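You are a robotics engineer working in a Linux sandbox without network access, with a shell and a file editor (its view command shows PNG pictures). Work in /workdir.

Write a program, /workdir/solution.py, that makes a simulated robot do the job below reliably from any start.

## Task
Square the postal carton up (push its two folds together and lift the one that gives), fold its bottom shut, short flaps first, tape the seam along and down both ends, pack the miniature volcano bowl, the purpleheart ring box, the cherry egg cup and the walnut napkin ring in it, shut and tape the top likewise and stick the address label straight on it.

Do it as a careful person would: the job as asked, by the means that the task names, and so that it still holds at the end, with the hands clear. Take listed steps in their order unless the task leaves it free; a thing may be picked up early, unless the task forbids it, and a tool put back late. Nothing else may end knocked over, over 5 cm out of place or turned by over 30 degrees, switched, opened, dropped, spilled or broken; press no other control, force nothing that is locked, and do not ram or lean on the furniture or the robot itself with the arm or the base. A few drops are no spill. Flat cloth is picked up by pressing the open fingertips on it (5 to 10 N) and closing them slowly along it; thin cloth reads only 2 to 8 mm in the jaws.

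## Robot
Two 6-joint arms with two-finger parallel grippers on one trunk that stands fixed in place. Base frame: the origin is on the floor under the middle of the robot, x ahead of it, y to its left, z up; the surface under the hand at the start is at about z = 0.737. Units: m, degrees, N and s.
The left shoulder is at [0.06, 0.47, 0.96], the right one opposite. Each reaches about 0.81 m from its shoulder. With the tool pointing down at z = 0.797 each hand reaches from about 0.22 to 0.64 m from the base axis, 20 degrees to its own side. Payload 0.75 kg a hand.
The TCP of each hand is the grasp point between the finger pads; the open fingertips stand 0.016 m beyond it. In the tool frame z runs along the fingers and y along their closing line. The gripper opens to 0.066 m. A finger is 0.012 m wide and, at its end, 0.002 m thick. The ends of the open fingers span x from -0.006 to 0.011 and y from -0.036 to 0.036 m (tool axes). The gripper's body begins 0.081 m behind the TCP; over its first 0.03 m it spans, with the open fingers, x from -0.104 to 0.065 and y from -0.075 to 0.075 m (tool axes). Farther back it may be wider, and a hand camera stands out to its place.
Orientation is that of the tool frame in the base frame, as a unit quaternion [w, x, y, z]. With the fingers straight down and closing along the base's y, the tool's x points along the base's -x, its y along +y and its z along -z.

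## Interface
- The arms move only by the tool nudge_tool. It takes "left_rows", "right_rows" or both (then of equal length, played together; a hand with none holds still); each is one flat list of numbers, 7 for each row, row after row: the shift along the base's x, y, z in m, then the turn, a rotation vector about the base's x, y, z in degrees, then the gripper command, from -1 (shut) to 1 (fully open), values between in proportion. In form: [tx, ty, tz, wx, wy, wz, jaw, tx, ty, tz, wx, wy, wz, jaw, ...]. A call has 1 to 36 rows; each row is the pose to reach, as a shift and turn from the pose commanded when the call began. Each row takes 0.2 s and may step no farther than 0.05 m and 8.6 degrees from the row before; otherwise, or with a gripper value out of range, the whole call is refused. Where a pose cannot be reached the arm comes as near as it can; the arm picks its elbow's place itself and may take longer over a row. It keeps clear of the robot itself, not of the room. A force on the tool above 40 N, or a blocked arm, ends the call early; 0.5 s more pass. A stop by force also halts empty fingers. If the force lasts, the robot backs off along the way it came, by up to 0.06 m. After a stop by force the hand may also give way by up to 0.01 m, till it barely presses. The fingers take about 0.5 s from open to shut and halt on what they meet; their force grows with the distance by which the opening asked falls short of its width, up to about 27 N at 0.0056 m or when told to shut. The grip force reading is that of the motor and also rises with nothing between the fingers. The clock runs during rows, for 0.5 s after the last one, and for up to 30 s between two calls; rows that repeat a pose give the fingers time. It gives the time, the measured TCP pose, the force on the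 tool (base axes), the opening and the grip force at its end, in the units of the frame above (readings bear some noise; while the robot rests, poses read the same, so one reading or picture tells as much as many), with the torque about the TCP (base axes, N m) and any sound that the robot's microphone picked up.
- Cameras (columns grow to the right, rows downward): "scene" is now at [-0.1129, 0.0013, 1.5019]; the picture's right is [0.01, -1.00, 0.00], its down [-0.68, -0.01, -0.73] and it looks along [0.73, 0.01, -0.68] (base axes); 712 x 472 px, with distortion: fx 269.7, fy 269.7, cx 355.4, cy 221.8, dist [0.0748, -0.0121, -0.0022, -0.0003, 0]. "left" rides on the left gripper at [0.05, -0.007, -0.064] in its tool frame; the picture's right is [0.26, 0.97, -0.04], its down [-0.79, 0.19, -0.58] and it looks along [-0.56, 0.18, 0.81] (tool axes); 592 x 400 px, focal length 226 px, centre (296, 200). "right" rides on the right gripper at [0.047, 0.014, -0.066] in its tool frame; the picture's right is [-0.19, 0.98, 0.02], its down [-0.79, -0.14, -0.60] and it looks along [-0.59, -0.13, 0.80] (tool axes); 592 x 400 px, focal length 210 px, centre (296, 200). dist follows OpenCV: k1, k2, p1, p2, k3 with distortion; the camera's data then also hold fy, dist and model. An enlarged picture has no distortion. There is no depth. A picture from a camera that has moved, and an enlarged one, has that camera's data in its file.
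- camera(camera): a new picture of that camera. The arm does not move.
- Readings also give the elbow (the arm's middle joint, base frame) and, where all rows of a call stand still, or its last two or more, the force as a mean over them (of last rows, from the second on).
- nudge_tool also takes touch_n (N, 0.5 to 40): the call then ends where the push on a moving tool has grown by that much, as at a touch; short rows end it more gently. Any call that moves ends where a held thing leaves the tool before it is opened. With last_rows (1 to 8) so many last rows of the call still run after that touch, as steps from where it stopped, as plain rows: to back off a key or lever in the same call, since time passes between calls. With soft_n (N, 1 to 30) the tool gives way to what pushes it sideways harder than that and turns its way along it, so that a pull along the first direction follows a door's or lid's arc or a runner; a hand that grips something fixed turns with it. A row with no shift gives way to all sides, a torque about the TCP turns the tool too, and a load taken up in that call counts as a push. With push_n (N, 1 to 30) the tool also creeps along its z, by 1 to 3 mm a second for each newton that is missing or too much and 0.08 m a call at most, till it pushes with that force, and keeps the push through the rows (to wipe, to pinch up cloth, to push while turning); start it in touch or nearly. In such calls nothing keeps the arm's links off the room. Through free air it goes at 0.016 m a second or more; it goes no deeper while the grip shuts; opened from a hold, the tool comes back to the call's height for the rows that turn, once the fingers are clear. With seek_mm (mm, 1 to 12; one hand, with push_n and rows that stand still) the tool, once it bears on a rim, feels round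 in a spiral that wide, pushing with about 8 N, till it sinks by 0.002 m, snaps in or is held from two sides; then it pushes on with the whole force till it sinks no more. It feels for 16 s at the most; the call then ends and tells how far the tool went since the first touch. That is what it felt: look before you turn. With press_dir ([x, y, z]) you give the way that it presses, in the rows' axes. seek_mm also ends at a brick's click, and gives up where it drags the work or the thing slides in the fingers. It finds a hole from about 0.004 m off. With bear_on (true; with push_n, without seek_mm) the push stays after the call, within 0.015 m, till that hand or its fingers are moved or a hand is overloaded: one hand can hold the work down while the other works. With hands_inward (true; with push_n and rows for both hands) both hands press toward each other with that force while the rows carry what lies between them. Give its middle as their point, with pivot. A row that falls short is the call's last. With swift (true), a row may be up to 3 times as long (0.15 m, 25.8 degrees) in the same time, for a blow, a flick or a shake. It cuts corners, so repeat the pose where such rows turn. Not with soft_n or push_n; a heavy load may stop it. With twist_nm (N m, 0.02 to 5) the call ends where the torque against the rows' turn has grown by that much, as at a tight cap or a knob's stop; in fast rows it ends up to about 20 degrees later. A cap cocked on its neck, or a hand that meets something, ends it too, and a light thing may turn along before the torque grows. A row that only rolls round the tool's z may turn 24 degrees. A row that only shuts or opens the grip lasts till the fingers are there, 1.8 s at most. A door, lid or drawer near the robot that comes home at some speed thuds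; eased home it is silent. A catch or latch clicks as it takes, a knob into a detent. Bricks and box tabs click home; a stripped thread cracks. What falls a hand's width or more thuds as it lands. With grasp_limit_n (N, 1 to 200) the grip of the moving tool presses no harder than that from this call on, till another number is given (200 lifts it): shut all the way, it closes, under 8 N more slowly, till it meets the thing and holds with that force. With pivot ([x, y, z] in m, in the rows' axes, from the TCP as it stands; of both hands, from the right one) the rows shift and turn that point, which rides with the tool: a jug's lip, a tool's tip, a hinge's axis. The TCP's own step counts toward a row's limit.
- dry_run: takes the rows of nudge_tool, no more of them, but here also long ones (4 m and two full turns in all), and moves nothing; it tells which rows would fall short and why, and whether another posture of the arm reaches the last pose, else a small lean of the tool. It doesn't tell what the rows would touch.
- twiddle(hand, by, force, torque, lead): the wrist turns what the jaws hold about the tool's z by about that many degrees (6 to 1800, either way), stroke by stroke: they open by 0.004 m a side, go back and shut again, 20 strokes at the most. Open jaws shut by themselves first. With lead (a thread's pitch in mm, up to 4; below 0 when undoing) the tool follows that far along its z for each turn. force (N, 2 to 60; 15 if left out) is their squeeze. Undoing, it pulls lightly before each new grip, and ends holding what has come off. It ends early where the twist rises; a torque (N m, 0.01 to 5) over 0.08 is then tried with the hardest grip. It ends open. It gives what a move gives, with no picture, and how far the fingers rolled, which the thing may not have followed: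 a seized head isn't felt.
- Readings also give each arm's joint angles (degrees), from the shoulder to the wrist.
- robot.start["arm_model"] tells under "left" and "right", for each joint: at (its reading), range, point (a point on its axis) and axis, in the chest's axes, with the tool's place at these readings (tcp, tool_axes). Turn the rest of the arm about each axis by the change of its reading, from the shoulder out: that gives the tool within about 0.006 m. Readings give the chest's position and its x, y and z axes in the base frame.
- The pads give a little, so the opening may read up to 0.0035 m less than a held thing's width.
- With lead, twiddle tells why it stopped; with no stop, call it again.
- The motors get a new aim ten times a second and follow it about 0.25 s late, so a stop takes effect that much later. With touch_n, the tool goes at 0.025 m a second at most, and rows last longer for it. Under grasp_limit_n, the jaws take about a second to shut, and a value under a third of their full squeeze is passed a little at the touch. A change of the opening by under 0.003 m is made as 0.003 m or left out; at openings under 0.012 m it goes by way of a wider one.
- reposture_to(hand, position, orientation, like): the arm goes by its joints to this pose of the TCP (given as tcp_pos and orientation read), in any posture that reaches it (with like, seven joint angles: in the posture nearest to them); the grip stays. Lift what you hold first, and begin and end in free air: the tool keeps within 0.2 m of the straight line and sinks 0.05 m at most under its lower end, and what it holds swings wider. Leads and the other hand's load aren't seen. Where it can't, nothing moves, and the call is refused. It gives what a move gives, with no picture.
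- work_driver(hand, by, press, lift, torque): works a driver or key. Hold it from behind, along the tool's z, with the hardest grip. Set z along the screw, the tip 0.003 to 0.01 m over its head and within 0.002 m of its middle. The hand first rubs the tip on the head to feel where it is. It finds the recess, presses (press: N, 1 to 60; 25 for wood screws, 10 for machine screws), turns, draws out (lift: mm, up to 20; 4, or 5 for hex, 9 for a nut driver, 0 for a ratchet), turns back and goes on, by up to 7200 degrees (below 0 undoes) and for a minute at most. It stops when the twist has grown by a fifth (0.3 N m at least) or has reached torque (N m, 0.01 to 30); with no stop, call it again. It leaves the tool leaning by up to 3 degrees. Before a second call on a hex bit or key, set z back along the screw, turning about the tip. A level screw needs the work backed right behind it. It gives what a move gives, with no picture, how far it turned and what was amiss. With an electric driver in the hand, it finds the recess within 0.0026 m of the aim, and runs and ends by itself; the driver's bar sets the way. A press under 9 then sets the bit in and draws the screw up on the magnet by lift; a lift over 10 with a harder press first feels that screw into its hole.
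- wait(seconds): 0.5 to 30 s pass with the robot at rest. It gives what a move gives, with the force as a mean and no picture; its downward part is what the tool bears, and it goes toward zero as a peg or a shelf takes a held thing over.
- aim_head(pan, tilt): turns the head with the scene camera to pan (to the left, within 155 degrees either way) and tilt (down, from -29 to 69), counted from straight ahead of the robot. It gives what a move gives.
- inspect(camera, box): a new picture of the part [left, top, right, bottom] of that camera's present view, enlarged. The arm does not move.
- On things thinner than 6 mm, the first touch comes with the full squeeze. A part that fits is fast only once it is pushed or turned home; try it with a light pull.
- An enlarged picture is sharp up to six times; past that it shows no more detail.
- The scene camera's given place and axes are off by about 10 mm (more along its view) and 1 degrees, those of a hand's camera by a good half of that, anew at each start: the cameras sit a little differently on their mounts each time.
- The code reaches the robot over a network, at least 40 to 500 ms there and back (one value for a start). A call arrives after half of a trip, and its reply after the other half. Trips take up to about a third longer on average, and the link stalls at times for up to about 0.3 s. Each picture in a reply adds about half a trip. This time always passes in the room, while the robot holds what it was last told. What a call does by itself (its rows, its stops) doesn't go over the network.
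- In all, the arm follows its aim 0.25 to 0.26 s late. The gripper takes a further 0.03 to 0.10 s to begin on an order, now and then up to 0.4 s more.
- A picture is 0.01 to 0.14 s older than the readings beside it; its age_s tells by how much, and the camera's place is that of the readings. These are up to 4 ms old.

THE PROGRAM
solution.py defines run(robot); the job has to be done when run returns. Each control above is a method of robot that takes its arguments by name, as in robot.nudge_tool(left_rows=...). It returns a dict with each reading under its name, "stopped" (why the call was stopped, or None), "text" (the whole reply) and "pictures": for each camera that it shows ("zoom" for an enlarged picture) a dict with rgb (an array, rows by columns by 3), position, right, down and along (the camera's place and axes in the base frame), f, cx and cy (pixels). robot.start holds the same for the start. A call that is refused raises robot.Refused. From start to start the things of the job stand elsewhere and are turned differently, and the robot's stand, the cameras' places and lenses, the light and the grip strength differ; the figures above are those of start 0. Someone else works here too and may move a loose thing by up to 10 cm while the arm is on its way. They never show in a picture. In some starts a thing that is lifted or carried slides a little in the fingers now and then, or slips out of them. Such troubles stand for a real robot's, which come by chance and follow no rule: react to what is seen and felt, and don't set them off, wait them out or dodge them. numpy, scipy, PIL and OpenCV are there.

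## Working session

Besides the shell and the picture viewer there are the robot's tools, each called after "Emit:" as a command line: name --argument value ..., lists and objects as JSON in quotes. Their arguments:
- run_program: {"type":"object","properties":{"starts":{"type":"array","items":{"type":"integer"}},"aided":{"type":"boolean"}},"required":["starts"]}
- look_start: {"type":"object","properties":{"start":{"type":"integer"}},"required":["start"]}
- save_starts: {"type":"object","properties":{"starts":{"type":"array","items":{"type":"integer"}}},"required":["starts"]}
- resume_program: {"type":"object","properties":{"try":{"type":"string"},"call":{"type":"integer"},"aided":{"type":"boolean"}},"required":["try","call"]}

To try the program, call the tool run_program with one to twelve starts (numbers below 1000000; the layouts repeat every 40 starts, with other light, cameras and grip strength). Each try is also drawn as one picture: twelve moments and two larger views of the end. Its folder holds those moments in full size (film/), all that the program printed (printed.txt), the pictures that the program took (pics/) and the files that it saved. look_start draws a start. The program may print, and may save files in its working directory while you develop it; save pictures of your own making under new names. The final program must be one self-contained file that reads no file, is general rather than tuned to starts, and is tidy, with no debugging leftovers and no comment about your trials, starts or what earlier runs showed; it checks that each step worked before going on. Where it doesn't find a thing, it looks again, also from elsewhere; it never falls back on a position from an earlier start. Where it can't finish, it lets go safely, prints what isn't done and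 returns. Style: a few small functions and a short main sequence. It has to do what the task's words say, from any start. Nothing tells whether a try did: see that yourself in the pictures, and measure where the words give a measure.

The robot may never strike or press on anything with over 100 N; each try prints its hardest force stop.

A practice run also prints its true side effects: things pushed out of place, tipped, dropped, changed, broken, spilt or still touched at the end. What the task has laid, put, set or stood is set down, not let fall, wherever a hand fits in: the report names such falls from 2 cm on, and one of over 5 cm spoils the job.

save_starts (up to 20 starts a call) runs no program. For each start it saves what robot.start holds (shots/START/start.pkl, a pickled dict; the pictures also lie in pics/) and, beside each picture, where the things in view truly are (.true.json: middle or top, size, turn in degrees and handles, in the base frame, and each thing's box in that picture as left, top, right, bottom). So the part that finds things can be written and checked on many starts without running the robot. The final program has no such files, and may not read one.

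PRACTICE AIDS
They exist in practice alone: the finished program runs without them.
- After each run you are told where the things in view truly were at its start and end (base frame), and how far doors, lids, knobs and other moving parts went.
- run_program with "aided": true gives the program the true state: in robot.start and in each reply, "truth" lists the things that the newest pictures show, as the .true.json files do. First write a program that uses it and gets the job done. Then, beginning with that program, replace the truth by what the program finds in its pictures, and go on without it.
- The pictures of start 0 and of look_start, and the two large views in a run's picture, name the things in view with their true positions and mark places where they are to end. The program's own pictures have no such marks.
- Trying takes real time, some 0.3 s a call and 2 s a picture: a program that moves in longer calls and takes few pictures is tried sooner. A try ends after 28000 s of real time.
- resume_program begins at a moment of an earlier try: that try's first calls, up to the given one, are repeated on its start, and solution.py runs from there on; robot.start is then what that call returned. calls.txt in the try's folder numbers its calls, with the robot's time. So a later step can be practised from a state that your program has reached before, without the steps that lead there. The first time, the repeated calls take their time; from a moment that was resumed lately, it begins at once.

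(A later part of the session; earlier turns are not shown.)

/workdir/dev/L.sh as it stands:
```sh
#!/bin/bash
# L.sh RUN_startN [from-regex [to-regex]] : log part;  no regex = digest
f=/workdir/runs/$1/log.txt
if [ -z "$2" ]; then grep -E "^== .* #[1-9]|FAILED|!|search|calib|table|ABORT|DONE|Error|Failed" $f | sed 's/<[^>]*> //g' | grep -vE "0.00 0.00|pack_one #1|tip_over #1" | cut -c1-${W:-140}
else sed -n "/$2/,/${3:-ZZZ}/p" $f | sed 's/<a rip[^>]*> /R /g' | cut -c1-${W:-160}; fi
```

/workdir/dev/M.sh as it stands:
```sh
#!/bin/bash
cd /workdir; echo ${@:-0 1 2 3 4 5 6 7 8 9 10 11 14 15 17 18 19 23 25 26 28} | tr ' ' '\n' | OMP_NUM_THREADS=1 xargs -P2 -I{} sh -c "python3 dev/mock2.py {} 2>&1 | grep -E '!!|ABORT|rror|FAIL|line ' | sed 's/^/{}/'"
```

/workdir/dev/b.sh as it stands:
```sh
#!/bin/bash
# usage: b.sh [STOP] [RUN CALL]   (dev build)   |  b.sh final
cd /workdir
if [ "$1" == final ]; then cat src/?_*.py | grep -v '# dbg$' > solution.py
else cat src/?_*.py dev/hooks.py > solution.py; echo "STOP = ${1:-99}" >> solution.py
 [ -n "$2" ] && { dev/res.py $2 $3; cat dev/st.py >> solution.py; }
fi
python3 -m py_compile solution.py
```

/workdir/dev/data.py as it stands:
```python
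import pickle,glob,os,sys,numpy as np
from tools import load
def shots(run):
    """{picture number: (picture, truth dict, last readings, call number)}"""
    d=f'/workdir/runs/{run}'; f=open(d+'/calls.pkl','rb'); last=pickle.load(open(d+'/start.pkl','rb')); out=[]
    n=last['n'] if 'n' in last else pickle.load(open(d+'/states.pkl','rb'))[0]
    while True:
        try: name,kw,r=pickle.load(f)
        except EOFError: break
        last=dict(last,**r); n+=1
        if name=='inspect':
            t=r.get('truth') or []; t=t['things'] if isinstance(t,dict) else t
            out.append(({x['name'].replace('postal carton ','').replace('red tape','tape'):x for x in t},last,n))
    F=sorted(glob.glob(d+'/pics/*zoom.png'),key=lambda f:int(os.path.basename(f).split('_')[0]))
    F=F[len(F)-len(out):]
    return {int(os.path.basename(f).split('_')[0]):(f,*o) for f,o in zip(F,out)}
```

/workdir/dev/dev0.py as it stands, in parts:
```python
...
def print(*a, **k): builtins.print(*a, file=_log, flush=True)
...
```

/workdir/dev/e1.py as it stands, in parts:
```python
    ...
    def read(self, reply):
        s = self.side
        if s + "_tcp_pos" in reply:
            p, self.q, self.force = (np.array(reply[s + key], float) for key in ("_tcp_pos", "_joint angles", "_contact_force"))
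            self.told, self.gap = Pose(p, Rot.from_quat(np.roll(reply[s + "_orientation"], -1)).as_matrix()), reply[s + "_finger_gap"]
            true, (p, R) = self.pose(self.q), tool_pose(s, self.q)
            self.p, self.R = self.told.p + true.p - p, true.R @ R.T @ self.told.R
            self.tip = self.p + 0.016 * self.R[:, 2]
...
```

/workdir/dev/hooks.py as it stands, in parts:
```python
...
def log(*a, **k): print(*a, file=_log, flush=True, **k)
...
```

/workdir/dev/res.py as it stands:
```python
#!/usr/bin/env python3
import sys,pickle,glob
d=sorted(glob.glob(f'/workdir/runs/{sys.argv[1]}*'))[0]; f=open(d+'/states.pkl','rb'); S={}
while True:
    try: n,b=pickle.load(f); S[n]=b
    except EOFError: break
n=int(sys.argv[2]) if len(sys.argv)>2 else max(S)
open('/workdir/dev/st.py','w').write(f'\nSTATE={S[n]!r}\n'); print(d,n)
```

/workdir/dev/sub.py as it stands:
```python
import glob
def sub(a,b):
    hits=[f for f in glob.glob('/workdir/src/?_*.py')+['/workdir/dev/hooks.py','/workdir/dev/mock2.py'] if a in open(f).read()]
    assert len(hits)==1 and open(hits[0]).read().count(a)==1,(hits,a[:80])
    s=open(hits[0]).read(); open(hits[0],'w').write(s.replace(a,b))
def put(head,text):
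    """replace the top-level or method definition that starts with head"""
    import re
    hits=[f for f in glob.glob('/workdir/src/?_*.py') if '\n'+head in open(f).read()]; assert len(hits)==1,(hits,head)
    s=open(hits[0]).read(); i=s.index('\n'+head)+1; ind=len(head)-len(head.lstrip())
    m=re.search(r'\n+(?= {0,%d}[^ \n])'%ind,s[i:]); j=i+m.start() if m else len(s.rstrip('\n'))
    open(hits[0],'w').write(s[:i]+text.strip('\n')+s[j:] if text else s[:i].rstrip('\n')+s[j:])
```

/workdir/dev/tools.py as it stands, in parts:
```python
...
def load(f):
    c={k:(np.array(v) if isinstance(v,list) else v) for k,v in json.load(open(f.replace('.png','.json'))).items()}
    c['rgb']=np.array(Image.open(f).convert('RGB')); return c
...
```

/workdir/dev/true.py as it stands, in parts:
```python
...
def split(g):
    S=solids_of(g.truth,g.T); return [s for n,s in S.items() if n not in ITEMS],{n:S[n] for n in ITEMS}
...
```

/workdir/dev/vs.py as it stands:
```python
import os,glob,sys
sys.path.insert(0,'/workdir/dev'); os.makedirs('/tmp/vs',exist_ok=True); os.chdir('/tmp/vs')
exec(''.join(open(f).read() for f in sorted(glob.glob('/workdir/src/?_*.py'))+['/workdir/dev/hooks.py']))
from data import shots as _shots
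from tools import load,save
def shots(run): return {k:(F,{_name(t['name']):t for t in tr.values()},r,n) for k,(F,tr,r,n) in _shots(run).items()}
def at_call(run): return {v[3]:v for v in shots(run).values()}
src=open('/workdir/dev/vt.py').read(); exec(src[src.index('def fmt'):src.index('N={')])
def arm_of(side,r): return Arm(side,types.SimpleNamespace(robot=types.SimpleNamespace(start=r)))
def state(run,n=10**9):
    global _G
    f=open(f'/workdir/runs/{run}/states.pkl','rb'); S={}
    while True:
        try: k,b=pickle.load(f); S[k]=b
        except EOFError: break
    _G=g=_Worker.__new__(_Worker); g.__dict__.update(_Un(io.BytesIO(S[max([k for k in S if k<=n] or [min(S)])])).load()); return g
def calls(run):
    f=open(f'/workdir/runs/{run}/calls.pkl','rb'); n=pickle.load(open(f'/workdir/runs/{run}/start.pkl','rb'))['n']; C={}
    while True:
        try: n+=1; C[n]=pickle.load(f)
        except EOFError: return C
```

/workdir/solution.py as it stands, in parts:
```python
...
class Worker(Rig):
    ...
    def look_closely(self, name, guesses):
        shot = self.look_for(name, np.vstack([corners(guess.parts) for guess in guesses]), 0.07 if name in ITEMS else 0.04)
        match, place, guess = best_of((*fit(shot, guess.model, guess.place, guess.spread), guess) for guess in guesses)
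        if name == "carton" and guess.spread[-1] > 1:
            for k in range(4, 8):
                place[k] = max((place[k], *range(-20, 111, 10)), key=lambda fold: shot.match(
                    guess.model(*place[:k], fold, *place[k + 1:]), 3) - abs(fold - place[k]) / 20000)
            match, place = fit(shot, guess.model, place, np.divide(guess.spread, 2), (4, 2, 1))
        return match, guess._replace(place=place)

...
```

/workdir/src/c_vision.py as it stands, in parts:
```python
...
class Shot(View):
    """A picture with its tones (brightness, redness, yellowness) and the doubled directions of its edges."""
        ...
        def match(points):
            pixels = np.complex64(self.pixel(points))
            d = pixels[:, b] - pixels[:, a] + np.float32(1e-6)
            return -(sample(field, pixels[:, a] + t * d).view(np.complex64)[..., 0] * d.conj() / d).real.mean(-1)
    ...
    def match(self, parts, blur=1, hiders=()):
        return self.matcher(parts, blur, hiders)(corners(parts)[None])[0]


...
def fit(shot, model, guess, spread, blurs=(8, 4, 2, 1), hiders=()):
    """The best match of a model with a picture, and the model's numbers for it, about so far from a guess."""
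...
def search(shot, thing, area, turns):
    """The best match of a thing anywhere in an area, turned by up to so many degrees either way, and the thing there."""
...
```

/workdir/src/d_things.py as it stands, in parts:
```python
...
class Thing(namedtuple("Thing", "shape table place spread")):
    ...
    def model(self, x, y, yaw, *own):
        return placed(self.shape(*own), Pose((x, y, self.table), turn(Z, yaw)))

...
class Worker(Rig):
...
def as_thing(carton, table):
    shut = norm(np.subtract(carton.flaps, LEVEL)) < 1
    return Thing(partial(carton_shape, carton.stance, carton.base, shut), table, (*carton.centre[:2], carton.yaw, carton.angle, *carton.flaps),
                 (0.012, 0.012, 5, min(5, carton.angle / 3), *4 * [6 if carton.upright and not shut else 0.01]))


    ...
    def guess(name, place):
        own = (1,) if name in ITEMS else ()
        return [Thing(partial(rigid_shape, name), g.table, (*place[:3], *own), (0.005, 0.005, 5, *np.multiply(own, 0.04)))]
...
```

```bash
cd /workdir && for s in 40 43 45 49 53 54 17 18 19 20; do echo "--- $s"; dev/L.sh 091_start$s | grep -vE "^calib|^table|search |left the tool"; done; dev/b.sh && echo "MAXTRY = 4" >> solution.py
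```

```text
--- 40
DONE
--- 43
  207 FAILED the carton did not open @1064: 386 -153 744 yaw -82 tilt 0 a 2  | l 3 -2 2 F 4 -8 -3 g 66 | r -1 0 -1 F -1 2 1 g 43
== 0 square_up #1 call 215 t 378 cpu 34
  452 FAILED the volcano bowl was moved @911: 420 -50 795 yaw -17 tilt 90 a -1 tb-23
== 7 pack_one #2 call 460 t 871 cpu 78
DONE
--- 45
DONE
--- 49
  203 FAILED the carton did not open @1064: 365 -87 748 yaw -90 tilt 2 a 2  | l 4 0 3 F 4 -3 -1 g 66 | r 2 9 4 F 0 5 8 g 44
== 0 square_up #1 call 211 t 334 cpu 35
  373 0.76 e -4 -7 10 box -7 -4 3 TRUE 121 4 -38   374 FAILED the tape gun or the box gave way @1429: 435 -56 869 yaw 168 tilt 90 a 87 bb90 
  !! centre box 27 -3 -10 0
DONE
--- 53
  !! tight swing right 8
  !! tight swing right 7
DONE
--- 54
DONE
--- 17
  !! centre box 7 41 -18 0
DONE
--- 18
  491 FAILED a thing slipped from the hand @915: 429 -49 796 yaw -19 tilt 90 a -1 bf90 tb-22 tf-18 | l -0 -0 0 F 2 -2 -1 g 0
== 10 pack_one #2 call 519 t 1000 cpu 91
== 12 fold_long_flaps #1 call 557 t 1111 cpu 98
  !! centre box 29 43 -20 0
DONE
--- 19
  451 FAILED the volcano bowl was moved @911: 428 -49 786 yaw -20 tilt 90 a -1 tb-23
== 9 pack_one #2 call 459 t 995 cpu 79
== 9 pack_one #3 call 482 t 1037 cpu 84
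DONE
--- 20
  374 FAILED the egg cup was moved @915: 416 -45 799 yaw -10 tilt 90 a -1 tb-22
DONE
```

```bash
cd /workdir && W=170 dev/L.sh 091_start18 "== 10 pack_one #0" "== 13" | grep -vE "search"; echo; W=170 dev/L.sh 091_start49 " 36[0-9] 0" "== 5 tip_over #1" | head -30; for s in 43 49; do W=150 dev/L.sh 091_start$s "== 0" "== 1 " | grep -E "span"; done
```

```text
== 10 pack_one #0 call 480 t 941 cpu 83
  pack napkin ring -900
  shift napkin ring left 448 210 746 -> 280 110 746 0 49 49 49 50 50 50 50 50 51 51 51 51 ease 100 100 -1.00
  488 grip: 452 211 761 yaw -16 tilt 0 z -2 32 tip 451 212 8 | l -1 1 -2 F 1 1 3 g 47
  ! 489 stopped in row 5 (left hand): the held thing left the tool
  491 FAILED a thing slipped from the hand @915: 429 -49 796 yaw -19 tilt 90 a -1 bf90 tb-22 tf-18 | l -0 -0 0 F 2 -2 -1 g 0
  499 carton 0.37 404 -122 -20 87 -18 1 3 0 | e ? yaw -19 tilt 90 a -1 tb-22
== 10 pack_one #1 call 499 t 972 cpu 87
  pack napkin ring -900
  shift napkin ring left 426 170 746 -> 280 110 746 0 49 49 49 50 50 50 50 50 51 51 51 51 ease 100 100 -1.00
  509 grip: 425 173 761 yaw 0 tilt 0 z -2 32 tip 426 174 9 | l -2 1 -1 F -1 1 3 g 47
  514 put: 281 112 763 yaw 1 tilt 0 z -0 35 tip 281 113 11 | l -1 0 0 F 1 -0 2 g 47
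  519 carton 0.35 406 -122 -19 87 -18 2 3 -1 | e ? yaw -19 tilt 90 a -1 tb-22
== 10 pack_one #2 call 519 t 1000 cpu 91
  pack napkin ring 80
  in napkin ring -8 3 -36
  530 grip: 283 111 761 yaw 0 tilt 0 z -2 32 tip 285 123 16 | r 4 4 6 F 0 1 2 g 47
  535 put: 446 -164 775 yaw -128 tilt 2 z 11 48 tip 452 -175 30 | r 6 1 10 F -1 -2 11 g 47
  539 carton 0.33 403 -126 -19 87 -18 2 2 -1 | e ? yaw -19 tilt 90 a -1 tb-22
== 11 fold_short_flaps #0 call 539 t 1048 cpu 94
  544 short: 432 -53 796 yaw -19 tilt 90 a 88 bb90 bf90 bl90 br90 tl152 tr138 | l 5 1 2 F -2 3 5 g 24 | r 4 -2 13 F -2 -4 15 g 29
  548 carton 0.53 402 -130 -22 88 -19 84 -21 88 | e ? yaw -22 tilt 90 a -1 tb-22
== 12 fold_long_flaps #0 call 548 t 1080 cpu 96
  554 long: 456 -10 796 yaw -20 tilt 90 a 88 bb90 bf90 bl90 tb7 tf87 tl95 tr89 | l -7 -1 -5 F -5 5 12 g 66 | r -1 -5 -8 F 1 -1 3 g 66
  557 carton 0.38 429 -82 -20 88 49 86 8 88 | e ? yaw -19 tilt 90 a -1 tb7
== 12 fold_long_flaps #1 call 557 t 1111 cpu 98
  !! centre box 29 43 -20 0
  562 carton 0.38 429 -82 -20 88 49 87 8 88 | e ? yaw -19 tilt 90 a -1 tb7
  567 tipped: 433 -53 796 yaw -22 tilt 90 a 88 bb90 bf90 bl90 br90 tb7 tf50 tl89 tr86 | l 9 8 -3 F 5 -2 -3 g 53 | r -5 -1 -3 F 1 -0 -2 g 53
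  570 carton 0.45 403 -125 -22 88 49 87 8 88 | e ? yaw -22 tilt 90 a -1 tb7
  577 long: 433 -54 796 yaw -22 tilt 90 a 88 bb90 bf90 bl90 tb90 tf90 tl90 tr90 | l 0 -3 2 F 2 -3 15 g 66 | r 1 0 1 F -0 -1 11 g 66
  580 carton 0.47 403 -126 -22 88 53 90 54 89 | e ? yaw -21 tilt 90 a -1 tb52
== 13 tape #0 call 580 t 1186 cpu 106

<rip>   361 0.71 e -5 -4 9 box -6 -5 3 TRUE 123 -8 -22 miss 3 -5 -3 lag -4 4 5 fix -3 -2 -4
<rip>   363 0.70 e -5 -6 10 box -6 -5 3 TRUE 121 11 -42 miss 1 11 -2 lag -2 2 7 fix -4 -9 -3
  366 0.74 e -4 -9 6 box -6 -5 3 TRUE 139 18 -28 miss 2 16 -11 lag -2 5 4 fix -1 -14 2
  368 0.72 e -4 -13 8 box -6 -5 3 TRUE 139 6 -17 miss 2 -1 2 lag -0 4 7 fix -3 -13 1
<rip>   371 0.74 e -5 -13 11 box -6 -5 3 TRUE 122 5 -22 miss 2 -2 -0 lag -4 6 5 fix -5 -16 1
  373 0.76 e -4 -7 10 box -7 -4 3 TRUE 121 4 -38   374 FAILED the tape gun or the box gave way @1429: 435 -56 869 yaw 168 tilt 90 a 87 bb90 bf90 bl94 br92 | l -11 -8 0 F 
<snap>   384 gun back: 466 -422 772 yaw 14 tilt 0 z -4 54 tip 426 -449 155 | l -11 -8 0 F 3 -2 18 g 52 | r 0 -1 -2 F -0 1 -2 g 53
  393 carton 0.56 427 -128 -10 93 90 90 90 90 | e 7 4 yaw 169 tilt 90 a 87 bb90
  394 carton 0.57 427 -128 -10 93 90 90 90 90 | e 7 3 yaw 169 tilt 90 a 87 bb90
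  covered 63 61 60 61 63 63 62 63 64 63 65 69
  covered 68 67 66 66 66 66 67 66 66 66 65 65
  !! centre box 27 -3 -10 0
  397 carton 0.56 427 -128 -10 93 90 90 90 90 | e 7 3 yaw 169 tilt 90 a 87 bb90 bf90 bl94 br92
  401 tipped: 422 -55 871 yaw 162 tilt 91 a 87 bb90 bf90 bl94 br92 | l 3 3 4 F -3 2 1 g 52 | r 3 -1 0 F -1 -0 1 g 53
  404 carton 0.55 401 -124 -18 93 90 90 90 90 | e 7 4 yaw 162 tilt 90 a 87 bb90
  covered 41 41 39 39 40 39 40 40 40 40 40 38
== 5 tip_over #0 call 408 t 682 cpu 65
  tip 130 -18
  410 carton 0.54 401 -124 -18 93 90 90 90 90 | e 7 4 yaw 162 tilt 90 a 87 bb90 bf90 bl94 br92
  414 tipped: 404 -50 855 yaw -111 tilt 89 a 87 bb90 bf90 bl94 | l 7 3 -2 F -4 5 3 g 52 | r 3 -0 -0 F -2 -1 2 g 53
  417 carton 0.45 378 -117 -17 87 -0 0 -0 -0 | e ? yaw -110 tilt 87 a -1 
== 5 tip_over #1 call 417 t 702 cpu 66
  203 up -4 0 force 27 span 0.346: 382 -149 744 yaw -83 tilt 0 a 6  | l 2 0 2 F -1 15 5 g 66 | r -7 11 -3 F 2 -21 -2 g 43
  205 span 0.361: 382 -148 761 yaw -81 tilt 9 a 13  | l 1 3 1 F -6 9 7 g 65 | r -0 -5 -1 F -1 -9 -1 g 43
  245 up -9 1 force 27 span 0.345: 385 -137 744 yaw -87 tilt 0 a 8  | l 7 2 6 F -0 17 5 g 66 | r -1 12 -1 F -0 -20 0 g 43
  247 span 0.350: 383 -139 749 yaw -86 tilt 2 a 33  | l 3 2 5 F -7 10 8 g 65 | r -1 5 -2 F -0 -6 -2 g 43
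  199 up -2 -1 force 25 span 0.349: 364 -78 749 yaw -91 tilt 2 a 2  | l 5 -1 3 F -3 19 7 g 66 | r -0 5 0 F -2 -24 -2 g 43
  201 span 0.362: 366 -69 769 yaw -91 tilt 13 a 2  | l 11 6 -1 F -3 11 5 g 66 | r 1 -3 -1 F -1 -10 -1 g 43
  229 up -2 -1 force 25 span 0.348: 367 -85 744 yaw -91 tilt 0 a 8  | l 1 -3 1 F -3 20 6 g 66 | r 1 5 -1 F -1 -23 -3 g 44
  231 span 0.348: 369 -81 746 yaw -92 tilt 1 a 35  | l 6 2 -1 F -6 12 4 g 66 | r -2 5 -3 F -1 -6 -2 g 43
```

```bash
cd /workdir/dev && cat > t18.py <<'E'
from vs import *
import re
def test(run,n,flaps,at=None):
    g=state(run,n); S=at_call(run); shot=Shot(load(S[n][0]),g.head.error); guess=as_thing(g.carton._replace(flaps=flaps),g.table)
    m,place=fit(shot,guess.model,guess.place,guess.spread); out=[]
    for k in range(4,8):
        f=lambda fold: shot.match(guess.model(*place[:k],fold,*place[k+1:]),3)
        b=max(range(-20,111,10),key=f); out.append(f'{place[k]:.0f}>{b} {1000*(f(b)-f(place[k])):.0f}')
    print(run[:3],run[9:],n,f'{m:.2f}',' | '.join(out))
test('089_start11',569,(53,90,53,90)); test('091_start18',557,(53,90,53,90))
for d in sorted(glob.glob('/workdir/runs/089_start*')+glob.glob('/workdir/runs/091_start*')):
    run=d.split('/')[-1]; m=re.search(r'== 7 pack_one #0 call (\d+)',open(d+'/log.txt').read())
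    if m: test(run,int(m[1]),(-20,0,-20,0))
test('091_start18',480,(-20,92,-20,92));test('089_start11',375,(-20,92,-20,92))
E
OMP_NUM_THREADS=1 python t18.py
```

```text
089 11 569 0.21 48>50 -3 | 91>90 -1 | 54>0 82 | 90>90 -0
091 18 557 0.26 49>50 -1 | 87>100 0 | 53>10 78 | 89>90 -1
089 10 311 0.39 -20>-20 0 | 1>0 1 | -23>-20 -8 | 7>0 -8
089 11 375 0.36 -15>-10 -24 | 1>0 -2 | -23>0 -6 | 9>10 -0
089 12 358 0.40 -21>-20 1 | 1>0 -2 | -23>-20 -15 | 2>0 -7
089 16 358 0.46 -20>-20 -0 | 1>0 -0 | -23>110 -7 | 1>0 -5
089 2 405 0.32 -23>-20 -6 | 1>0 1 | -29>0 -19 | 0>10 10
089 26 380 0.52 -19>-20 -11 | -0>0 0 | -23>-20 -20 | 0>10 1
089 28 337 0.45 -13>-10 1 | 0>0 3 | -23>-20 -7 | 2>0 -4
089 7 348 0.42 -18>-20 -11 | 1>0 -3 | -23>0 -11 | 8>10 -6
091 17 348 0.50 -17>-20 -25 | 1>0 2 | -24>-20 -27 | 0>10 12
091 18 367 0.42 -19>-20 -8 | 1>0 -2 | -22>0 -1 | 1>0 -2
091 19 357 0.38 -19>-20 -4 | 2>0 -5 | -22>-20 -5 | 1>0 -3
091 20 340 0.28 -20>-20 -1 | 2>0 -1 | -21>-20 -3 | 3>0 -11
091 21 412 0.43 -18>-20 -13 | 1>0 -2 | -23>-20 -18 | 1>0 -1
091 40 370 0.49 -17>-20 -18 | 1>0 0 | -22>-20 -9 | 0>10 5
091 43 416 0.39 -19>-20 -4 | 1>0 -2 | -23>-20 -12 | 0>10 13
091 45 341 0.49 -20>-20 -2 | 0>0 0 | -25>0 -15 | 4>10 9
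091 49 434 0.49 -18>-20 -15 | 0>0 -1 | -23>-20 -23 | 1>0 -3
091 53 401 0.41 -19>-20 -6 | 2>0 -6 | -25>0 -18 | 2>0 -9
091 54 379 0.43 -19>-20 -0 | 0>0 1 | -24>-20 -22 | 1>10 2
091 18 480 0.37 -19>-20 -6 | 96>0 18 | -21>0 1 | 107>0 12
089 11 375 0.31 -16>110 -19 | 94>0 15 | -22>-20 -6 | 97>10 10
```

```bash
cd /workdir/dev && cat > ed.py <<'E'
from sub import *
sub('''            for k in range(4, 8):
''','''            for k, doubt in zip(range(4, 8), 2 * (0.018, 0.005)):
''')
sub('- abs(fold - place[k]) / 20000)','- doubt * (fold != place[k]))')
E
python ed.py; cd ..; dev/M.sh 1; dev/b.sh && echo "MAXTRY = 4" >> solution.py
```

```text
(no output)
```

Emit:
run_program --starts '[41,21,22,23,24,27,29,11,68,55,66,56]' --aided true

```text
start 41: the program ran to its end; ended at 1470 s after 825 calls; force stops 0; side effects: none; picture: runs/092_start41/film.png
truly, at the start (base frame, m): postal carton middle [0.474, -0.066, 0.744], turned -71.0 degrees; miniature volcano bowl middle [0.3, 0.241, 0.752], turned -43.0 degrees; postal carton inside top [0.432, -0.081, 0.821], turned -71.0 degrees; purpleheart ring box middle [0.323, 0.156, 0.764], turned -64.0 degrees; cherry egg cup middle [0.391, 0.23, 0.762], turned -84.0 degrees; walnut napkin ring middle [0.425, 0.111, 0.758], turned -93.0 degrees; address label middle [0.563, 0.174, 0.818], turned -98.0 degrees; red hex key middle [0.541, 0.32, 0.799], turned -100.0 degrees; jaw screw middle [0.397, 0.346, 0.776], turned 170.0 degrees; jaw screw middle [0.443, 0.338, 0.776], turned 170.0 degrees; jaw screw middle [0.352, 0.354, 0.776], turned 170.0 degrees; jaw screw middle [0.488, 0.329, 0.776], turned 170.0 degrees; screw rack middle [0.443, 0.338, 0.761], turned -100.0 degrees; label feeder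 middle [0.589, 0.171, 0.78], turned -98.0 degrees; postal carton left bottom flap middle [0.384, -0.066, 0.751], turned to 0.0 degrees (shut 90.0, open 0.0); postal carton front bottom flap middle [0.39, -0.096, 0.744], turned to 0.0 degrees (shut 90.0, open 0.0)
truly, at the end (base frame, m): postal carton middle [0.428, -0.04, 0.795], turned -18.0 degrees; miniature volcano bowl middle [0.37, -0.071, 0.76], turned -74.0 degrees; postal carton inside top [0.405, -0.113, 0.75], turned -18.0 degrees; purpleheart ring box middle [0.432, -0.085, 0.769], turned -119.0 degrees; cherry egg cup middle [0.384, -0.136, 0.768], turned 65.0 degrees; walnut napkin ring middle [0.444, -0.166, 0.765], turned 166.0 degrees; address label middle [0.418, -0.083, 0.847], turned -108.0 degrees; jaw screw middle [0.352, 0.354, 0.776], turned 170.0 degrees; jaw screw middle [0.397, 0.346, 0.776], turned 170.0 degrees; jaw screw middle [0.443, 0.338, 0.776], turned 170.0 degrees; dovetail jaw middle [0.319, 0.596, 0.756], turned 93.0 degrees; dovetail jaw middle [0.415, 0.542, 0.756], turned 11.0 degrees; screw rack middle [0.443, 0.338, 0.761], turned -100.0 degrees; red hex key middle [0.541, 0.32, 0.799], turned -100.0 degrees; jaw screw middle [0.488, 0.329, 0.776], turned 170.0 degrees; red tape gun middle [0.498, -0.384, 0.771], turned -17.0 degrees
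truly, parts that move: postal carton left bottom flap turns from 90 (shut) to 0 (open) degrees: 0 at the start, 0 to 154.5 on the way, 89.7 at the end; postal carton front bottom flap turns from 90 (shut) to 0 (open) degrees: 0 at the start, -1.4 to 90.4 on the way, 90 at the end; postal carton left wall turns from 90 (shut) to 0 (open) degrees: 2 at the start, 2 to 135 on the way, 88.6 at the end; postal carton left top flap turns from 90 (shut) to 0 (open) degrees: 0 at the start, -0.6 to 154.1 on the way, 90 at the end; postal carton front top flap turns from 90 (shut) to 0 (open) degrees: 0 at the start, -32.7 to 90.3 on the way, 90.2 at the end; postal carton back wall turns from 90 (shut) to 0 (open) degrees: 178 at the start, 45 to 178 on the way, 91.4 at the end; postal carton back bottom flap turns from 90 (shut) to 0 (open) degrees: 0 at the start, -11.6 to 90.5 on the way, 90 at the end; postal carton back top flap turns from 90 (shut) to 0 (open) degrees: 0 at the start, -44.5 to 90.4 on the way, 90.2 at the end

start 21: the program ran to its end; ended at 1622 s after 692 calls; force stops 0; side effects: none; picture: runs/092_start21/film.png
truly, at the start (base frame, m): miniature volcano bowl middle [0.426, 0.099, 0.757], turned -28.0 degrees; postal carton inside top [0.433, -0.088, 0.824], turned -108.0 degrees; purpleheart ring box middle [0.46, 0.173, 0.765], turned 175.0 degrees; cherry egg cup middle [0.355, 0.101, 0.766], turned 122.0 degrees; walnut napkin ring middle [0.495, 0.107, 0.762], turned -97.0 degrees; address label middle [0.614, 0.147, 0.821], turned -106.0 degrees; jaw screw middle [0.414, 0.252, 0.78], turned -152.0 degrees; jaw screw middle [0.454, 0.273, 0.78], turned -152.0 degrees; postal carton left bottom flap middle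 [0.405, -0.047, 0.754], turned to 0.0 degrees (shut 90.0, open 0.0); postal carton front bottom flap middle [0.391, -0.074, 0.748], turned to 0.0 degrees (shut 90.0, open 0.0); jaw screw middle [0.495, 0.294, 0.78], turned -152.0 degrees; postal carton back bottom flap middle [0.345, -0.216, 0.757], turned to 0.0 degrees (shut 90.0, open 0.0); screw rack middle [0.495, 0.294, 0.764], turned -62.0 degrees; postal carton left wall middle [0.485, -0.073, 0.754], turned to 2.0 degrees (shut 90.0, open 0.0); jaw screw middle [0.536, 0.316, 0.78], turned -152.0 degrees; postal carton back wall middle [0.429, -0.244, 0.757], turned to 178.0 degrees (shut 90.0, open 0.0)
truly, at the end (base frame, m): postal carton middle [0.426, -0.017, 0.798], turned -19.0 degrees; miniature volcano bowl middle [0.366, -0.048, 0.764], turned -69.0 degrees; postal carton inside top [0.401, -0.09, 0.754], turned -19.0 degrees; purpleheart ring box middle [0.43, -0.061, 0.77], turned -164.0 degrees; cherry egg cup middle [0.382, -0.113, 0.769], turned -123.0 degrees; walnut napkin ring middle [0.439, -0.14, 0.769], turned 125.0 degrees; address label middle [0.411, -0.064, 0.851], turned -109.0 degrees; dovetail jaw middle [0.41, 0.517, 0.759], turned 5.0 degrees; dovetail jaw middle [0.331, 0.588, 0.759], turned 99.0 degrees; jaw screw middle [0.414, 0.252, 0.78], turned -152.0 degrees; jaw screw middle [0.454, 0.273, 0.78], turned -152.0 degrees; jaw screw middle [0.495, 0.294, 0.78], turned -152.0 degrees; red tape gun middle [0.464, -0.451, 0.775], turned -16.0 degrees; red hex key middle [0.584, 0.341, 0.803], turned -62.0 degrees; dovetail jaw middle [0.45, 0.64, 0.759], turned 102.0 degrees; screw rack middle [0.495, 0.294, 0.764], turned -62.0 degrees
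truly, parts that move: postal carton left bottom flap turns from 90 (shut) to 0 (open) degrees: 0 at the start, 0 to 155.3 on the way, 89.7 at the end; postal carton front bottom flap turns from 90 (shut) to 0 (open) degrees: 0 at the start, -1.3 to 90.5 on the way, 90 at the end; postal carton back bottom flap turns from 90 (shut) to 0 (open) degrees: 0 at the start, -6 to 90.5 on the way, 90 at the end; postal carton left wall turns from 90 (shut) to 0 (open) degrees: 2 at the start, 2 to 135 on the way, 89 at the end; postal carton back wall turns from 90 (shut) to 0 (open) degrees: 178 at the start, 45 to 178 on the way, 91 at the end; postal carton left top flap turns from 90 (shut) to 0 (open) degrees: 0 at the start, 0 to 151.7 on the way, 90 at the end; postal carton front top flap turns from 90 (shut) to 0 (open) degrees: 0 at the start, -33.4 to 90.3 on the way, 90.3 at the end; postal carton back top flap turns from 90 (shut) to 0 (open) degrees: 0 at the start, -44.7 to 90.3 on the way, 90.1 at the end

start 22: the program ran to its end; ended at 1443 s after 722 calls; force stops 1, the hardest at 40 N; side effects: none; picture: runs/092_start22/film.png
truly, at the start (base frame, m): postal carton middle [0.429, -0.083, 0.741], turned -89.0 degrees; miniature volcano bowl middle [0.277, 0.134, 0.75], turned 83.0 degrees; postal carton inside top [0.384, -0.084, 0.818], turned -89.0 degrees; purpleheart ring box middle [0.455, 0.044, 0.76], turned -100.0 degrees; cherry egg cup middle [0.456, 0.194, 0.758], turned 30.0 degrees; walnut napkin ring middle [0.323, 0.064, 0.755], turned -55.0 degrees; address label middle [0.544, 0.12, 0.814], turned -89.0 degrees; postal carton left bottom flap middle [0.343, -0.055, 0.747], turned to 0.0 degrees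 (shut 90.0, open 0.0); postal carton front bottom flap middle [0.34, -0.085, 0.741], turned to 0.0 degrees (shut 90.0, open 0.0); postal carton left wall middle [0.428, -0.053, 0.747], turned to 2.0 degrees (shut 90.0, open 0.0); postal carton back bottom flap middle [0.344, -0.235, 0.75], turned to 0.0 degrees (shut 90.0, open 0.0); jaw screw middle [0.372, 0.305, 0.773], turned -179.0 degrees; jaw screw middle [0.418, 0.305, 0.773], turned -179.0 degrees; postal carton back wall middle [0.433, -0.233, 0.75], turned to 178.0 degrees (shut 90.0, open 0.0); jaw screw middle [0.464, 0.306, 0.773], turned -179.0 degrees; red hex key middle [0.564, 0.308, 0.796], turned -89.0 degrees
truly, at the end (base frame, m): postal carton middle [0.432, -0.049, 0.792], turned -20.0 degrees; miniature volcano bowl middle [0.374, -0.078, 0.757], turned 98.0 degrees; postal carton inside top [0.406, -0.121, 0.747], turned -20.0 degrees; purpleheart ring box middle [0.433, -0.091, 0.765], turned -132.0 degrees; cherry egg cup middle [0.386, -0.141, 0.763], turned -161.0 degrees; walnut napkin ring middle [0.44, -0.172, 0.763], turned 161.0 degrees; address label middle [0.545, 0.121, 0.814], turned -89.0 degrees; dovetail jaw middle [0.32, 0.463, 0.753], turned 50.0 degrees; jaw screw middle [0.372, 0.305, 0.773], turned -179.0 degrees; jaw screw middle [0.418, 0.305, 0.773], turned -179.0 degrees; jaw screw middle [0.464, 0.306, 0.773], turned -179.0 degrees; dovetail jaw middle [0.303, 0.654, 0.753], turned 34.0 degrees; red hex key middle [0.564, 0.308, 0.796], turned -89.0 degrees; dovetail jaw middle [0.451, 0.591, 0.753], turned 139.0 degrees; screw rack middle [0.464, 0.306, 0.758], turned -89.0 degrees; jaw screw middle [0.51, 0.307, 0.773], turned -179.0 degrees
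truly, parts that move: postal carton left bottom flap turns from 90 (shut) to 0 (open) degrees: 0 at the start, -0.1 to 150.9 on the way, 89.7 at the end; postal carton front bottom flap turns from 90 (shut) to 0 (open) degrees: 0 at the start, -1.4 to 90.3 on the way, 90 at the end; postal carton left wall turns from 90 (shut) to 0 (open) degrees: 2 at the start, 2 to 135 on the way, 88.9 at the end; postal carton back bottom flap turns from 90 (shut) to 0 (open) degrees: 0 at the start, -9.1 to 90.3 on the way, 90 at the end; postal carton back wall turns from 90 (shut) to 0 (open) degrees: 178 at the start, 45 to 178 on the way, 91.1 at the end; postal carton left top flap turns from 90 (shut) to 0 (open) degrees: 0 at the start, 0 to 151.5 on the way, 89.2 at the end; postal carton front top flap turns from 90 (shut) to 0 (open) degrees: 0 at the start, -40.6 to 90.3 on the way, 52.6 at the end; postal carton back top flap turns from 90 (shut) to 0 (open) degrees: 0 at the start, -47.7 to 90.3 on the way, 52.7 at the end

start 23: the program ran to its end; ended at 1297 s after 719 calls; force stops 0; side effects: none; picture: runs/092_start23/film.png
truly, at the start (base frame, m): postal carton middle [0.464, -0.086, 0.748], turned -92.0 degrees; miniature volcano bowl middle [0.308, 0.203, 0.757], turned 6.0 degrees; postal carton inside top [0.42, -0.085, 0.825], turned -92.0 degrees; purpleheart ring box middle [0.367, 0.11, 0.767], turned -79.0 degrees; cherry egg cup middle [0.395, 0.184, 0.767], turned 90.0 degrees; walnut napkin ring middle [0.436, 0.104, 0.762], turned -62.0 degrees; address label middle [0.56, 0.132, 0.821], turned -82.0 degrees; jaw screw middle [0.415, 0.323, 0.78], turned 167.0 degrees; jaw screw middle [0.37, 0.333, 0.78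], turned 167.0 degrees; red hex key middle [0.557, 0.29, 0.803], turned -103.0 degrees; jaw screw middle [0.459, 0.313, 0.78], turned 167.0 degrees; postal carton front bottom flap middle [0.376, -0.083, 0.748], turned to 0.0 degrees (shut 90.0, open 0.0); postal carton left bottom flap middle [0.381, -0.053, 0.754], turned to 0.0 degrees (shut 90.0, open 0.0); postal carton back bottom flap middle [0.37, -0.233, 0.757], turned to 0.0 degrees (shut 90.0, open 0.0); jaw screw middle [0.504, 0.302, 0.78], turned 167.0 degrees; screw rack middle [0.459, 0.313, 0.765], turned -103.0 degrees
truly, at the end (base frame, m): postal carton middle [0.421, -0.034, 0.799], turned -17.0 degrees; miniature volcano bowl middle [0.361, -0.06, 0.764], turned 110.0 degrees; postal carton inside top [0.398, -0.107, 0.754], turned -17.0 degrees; purpleheart ring box middle [0.424, -0.078, 0.772], turned -106.0 degrees; cherry egg cup middle [0.378, -0.129, 0.772], turned -117.0 degrees; walnut napkin ring middle [0.438, -0.158, 0.769], turned 164.0 degrees; address label middle [0.41, -0.078, 0.851], turned -108.0 degrees; jaw screw middle [0.37, 0.333, 0.78], turned 167.0 degrees; dovetail jaw middle [0.396, 0.516, 0.76], turned -32.0 degrees; jaw screw middle [0.415, 0.323, 0.78], turned 167.0 degrees; jaw screw middle [0.459, 0.313, 0.78], turned 167.0 degrees; dovetail jaw middle [0.356, 0.635, 0.76], turned 125.0 degrees; screw rack middle [0.459, 0.313, 0.765], turned -103.0 degrees; jaw screw middle [0.504, 0.302, 0.78], turned 167.0 degrees; red hex key middle [0.557, 0.29, 0.803], turned -103.0 degrees; dovetail jaw middle [0.484, 0.588, 0.76], turned 119.0 degrees
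truly, parts that move: postal carton front bottom flap turns from 90 (shut) to 0 (open) degrees: 0 at the start, -1.3 to 90.5 on the way, 90 at the end; postal carton left bottom flap turns from 90 (shut) to 0 (open) degrees: 0 at the start, 0 to 152.7 on the way, 89.7 at the end; postal carton back bottom flap turns from 90 (shut) to 0 (open) degrees: 0 at the start, -7 to 90.5 on the way, 90 at the end; postal carton left wall turns from 90 (shut) to 0 (open) degrees: 2 at the start, 2 to 135 on the way, 88.9 at the end; postal carton left top flap turns from 90 (shut) to 0 (open) degrees: 0 at the start, 0 to 148 on the way, 90 at the end; postal carton front top flap turns from 90 (shut) to 0 (open) degrees: 0 at the start, -35 to 90.3 on the way, 90.3 at the end; postal carton back wall turns from 90 (shut) to 0 (open) degrees: 178 at the start, 45 to 178 on the way, 91.1 at the end; postal carton back top flap turns from 90 (shut) to 0 (open) degrees: 0 at the start, -47.9 to 90.3 on the way, 90.2 at the end

start 24: the program ran to its end; ended at 1668 s after 750 calls; force stops 0; side effects: none; picture: runs/092_start24/film.png
truly, at the start (base frame, m): postal carton middle [0.425, -0.081, 0.742], turned -86.0 degrees; miniature volcano bowl middle [0.297, 0.186, 0.752], turned -162.0 degrees; postal carton inside top [0.381, -0.085, 0.819], turned -86.0 degrees; purpleheart ring box middle [0.415, 0.087, 0.761], turned -84.0 degrees; cherry egg cup middle [0.39, 0.168, 0.762], turned 65.0 degrees; walnut napkin ring middle [0.315, 0.06, 0.757], turned -36.0 degrees; address label middle [0.53, 0.127, 0.816], turned -86.0 degrees; red hex key middle [0.519, 0.274, 0.798], turned -88.0 degrees; jaw screw middle [0.374, 0.268, 0.775],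 turned -178.0 degrees; jaw screw middle [0.419, 0.27, 0.775], turned -178.0 degrees; jaw screw middle [0.328, 0.266, 0.775], turned -178.0 degrees; postal carton front bottom flap middle [0.337, -0.088, 0.742], turned to 0.0 degrees (shut 90.0, open 0.0); jaw screw middle [0.465, 0.272, 0.775], turned -178.0 degrees; postal carton left bottom flap middle [0.338, -0.058, 0.749], turned to 0.0 degrees (shut 90.0, open 0.0); postal carton back bottom flap middle [0.348, -0.238, 0.752], turned to 0.0 degrees (shut 90.0, open 0.0); screw rack middle [0.419, 0.27, 0.759], turned -88.0 degrees
truly, at the end (base frame, m): postal carton middle [0.437, -0.053, 0.793], turned -20.0 degrees; miniature volcano bowl middle [0.377, -0.08, 0.759], turned -82.0 degrees; postal carton inside top [0.41, -0.126, 0.749], turned -20.0 degrees; purpleheart ring box middle [0.437, -0.093, 0.766], turned -2.0 degrees; cherry egg cup middle [0.394, -0.142, 0.766], turned -161.0 degrees; walnut napkin ring middle [0.446, -0.176, 0.764], turned 92.0 degrees; address label middle [0.427, -0.099, 0.846], turned -110.0 degrees; dovetail jaw middle [0.235, 0.503, 0.754], turned 43.0 degrees; jaw screw middle [0.328, 0.266, 0.775], turned -178.0 degrees; jaw screw middle [0.374, 0.268, 0.775], turned -178.0 degrees; dovetail jaw middle [0.249, 0.607, 0.754], turned 62.0 degrees; jaw screw middle [0.419, 0.27, 0.775], turned -178.0 degrees; red hex key middle [0.519, 0.274, 0.798], turned -88.0 degrees; dovetail jaw middle [0.375, 0.632, 0.754], turned 145.0 degrees; screw rack middle [0.419, 0.27, 0.759], turned -88.0 degrees; jaw screw middle [0.465, 0.272, 0.775], turned -178.0 degrees
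truly, parts that move: postal carton front bottom flap turns from 90 (shut) to 0 (open) degrees: 0 at the start, -1.3 to 90.5 on the way, 90 at the end; postal carton left bottom flap turns from 90 (shut) to 0 (open) degrees: 0 at the start, 0 to 151.6 on the way, 89.7 at the end; postal carton back bottom flap turns from 90 (shut) to 0 (open) degrees: 0 at the start, -11.3 to 90.5 on the way, 90 at the end; postal carton left wall turns from 90 (shut) to 0 (open) degrees: 2 at the start, 2 to 135 on the way, 88.8 at the end; postal carton left top flap turns from 90 (shut) to 0 (open) degrees: 0 at the start, -0.4 to 151.7 on the way, 90 at the end; postal carton front top flap turns from 90 (shut) to 0 (open) degrees: 0 at the start, -34 to 90.3 on the way, 90.3 at the end; postal carton back wall turns from 90 (shut) to 0 (open) degrees: 178 at the start, 45 to 178 on the way, 91.2 at the end; postal carton back top flap turns from 90 (shut) to 0 (open) degrees: 0 at the start, -45.9 to 90.3 on the way, 90.2 at the end

start 27: the program ran to its end; ended at 1508 s after 744 calls; force stops 0; side effects: none; picture: runs/092_start27/film.png
truly, at the start (base frame, m): miniature volcano bowl middle [0.348, 0.106, 0.743], turned -146.0 degrees; postal carton inside top [0.375, -0.1, 0.811], turned -95.0 degrees; purpleheart ring box middle [0.434, 0.042, 0.754], turned -15.0 degrees; cherry egg cup middle [0.304, 0.237, 0.754], turned -153.0 degrees; walnut napkin ring middle [0.399, 0.216, 0.749], turned 86.0 degrees; address label middle [0.581, 0.118, 0.807], turned -111.0 degrees; postal carton left bottom flap middle [0.338, -0.067, 0.741], turned to 0.0 degrees (shut 90.0, open 0.0); postal carton front bottom flap middle [0.331, -0.096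, 0.734], turned to 0.0 degrees (shut 90.0, open 0.0); postal carton left wall middle [0.422, -0.073, 0.741], turned to 2.0 degrees (shut 90.0, open 0.0); postal carton back bottom flap middle [0.319, -0.246, 0.743], turned to 0.0 degrees (shut 90.0, open 0.0); postal carton back wall middle [0.408, -0.253, 0.743], turned to 178.0 degrees (shut 90.0, open 0.0); postal carton left top flap middle [0.507, -0.08, 0.741], turned to 0.0 degrees (shut 90.0, open 0.0); postal carton front top flap middle [0.508, -0.111, 0.734], turned to 0.0 degrees (shut 90.0, open 0.0); postal carton back top flap middle [0.496, -0.26, 0.743], turned to 0.0 degrees (shut 90.0, open 0.0); red hex key middle [0.566, 0.254, 0.789], turned -119.0 degrees; screw rack middle [0.479, 0.303, 0.751], turned -119.0 degrees
truly, at the end (base frame, m): postal carton middle [0.437, -0.037, 0.785], turned -21.0 degrees; miniature volcano bowl middle [0.375, -0.065, 0.75], turned -73.0 degrees; postal carton inside top [0.41, -0.109, 0.74], turned -21.0 degrees; purpleheart ring box middle [0.439, -0.083, 0.759], turned -25.0 degrees; cherry egg cup middle [0.395, -0.127, 0.757], turned -14.0 degrees; walnut napkin ring middle [0.444, -0.156, 0.756], turned -41.0 degrees; address label middle [0.427, -0.078, 0.837], turned -111.0 degrees; dovetail jaw middle [0.332, 0.598, 0.746], turned -19.0 degrees; screw rack middle [0.479, 0.303, 0.751], turned -119.0 degrees; dovetail jaw middle [0.452, 0.615, 0.746], turned 58.0 degrees; red tape gun middle [0.438, -0.445, 0.761], turned 8.0 degrees; dovetail jaw middle [0.313, 0.673, 0.746], turned 95.0 degrees; red hex key middle [0.566, 0.254, 0.789], turned -119.0 degrees; postal carton back top flap middle [0.401, -0.146, 0.835], turned to 90.2 degrees (shut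 90.0, open 0.0); dovetail jaw middle [0.568, 0.616, 0.746], turned 84.0 degrees; postal carton back wall middle [0.387, -0.182, 0.785], turned to 91.8 degrees (shut 90.0, open 0.0)
truly, parts that move: postal carton left bottom flap turns from 90 (shut) to 0 (open) degrees: 0 at the start, 0 to 155.2 on the way, 89.7 at the end; postal carton front bottom flap turns from 90 (shut) to 0 (open) degrees: 0 at the start, -1.4 to 90.5 on the way, 90 at the end; postal carton left wall turns from 90 (shut) to 0 (open) degrees: 2 at the start, 2 to 135 on the way, 88.2 at the end; postal carton back bottom flap turns from 90 (shut) to 0 (open) degrees: 0 at the start, -14.9 to 90.6 on the way, 90 at the end; postal carton back wall turns from 90 (shut) to 0 (open) degrees: 178 at the start, 45 to 178 on the way, 91.8 at the end; postal carton left top flap turns from 90 (shut) to 0 (open) degrees: 0 at the start, -0.2 to 152.1 on the way, 90.3 at the end; postal carton front top flap turns from 90 (shut) to 0 (open) degrees: 0 at the start, -34.2 to 90.3 on the way, 90.3 at the end; postal carton back top flap turns from 90 (shut) to 0 (open) degrees: 0 at the start, -43.6 to 90.3 on the way, 90.2 at the end

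start 29: the program ran to its end; ended at 1352 s after 737 calls; force stops 1, the hardest at 41 N; side effects: none; picture: runs/092_start29/film.png
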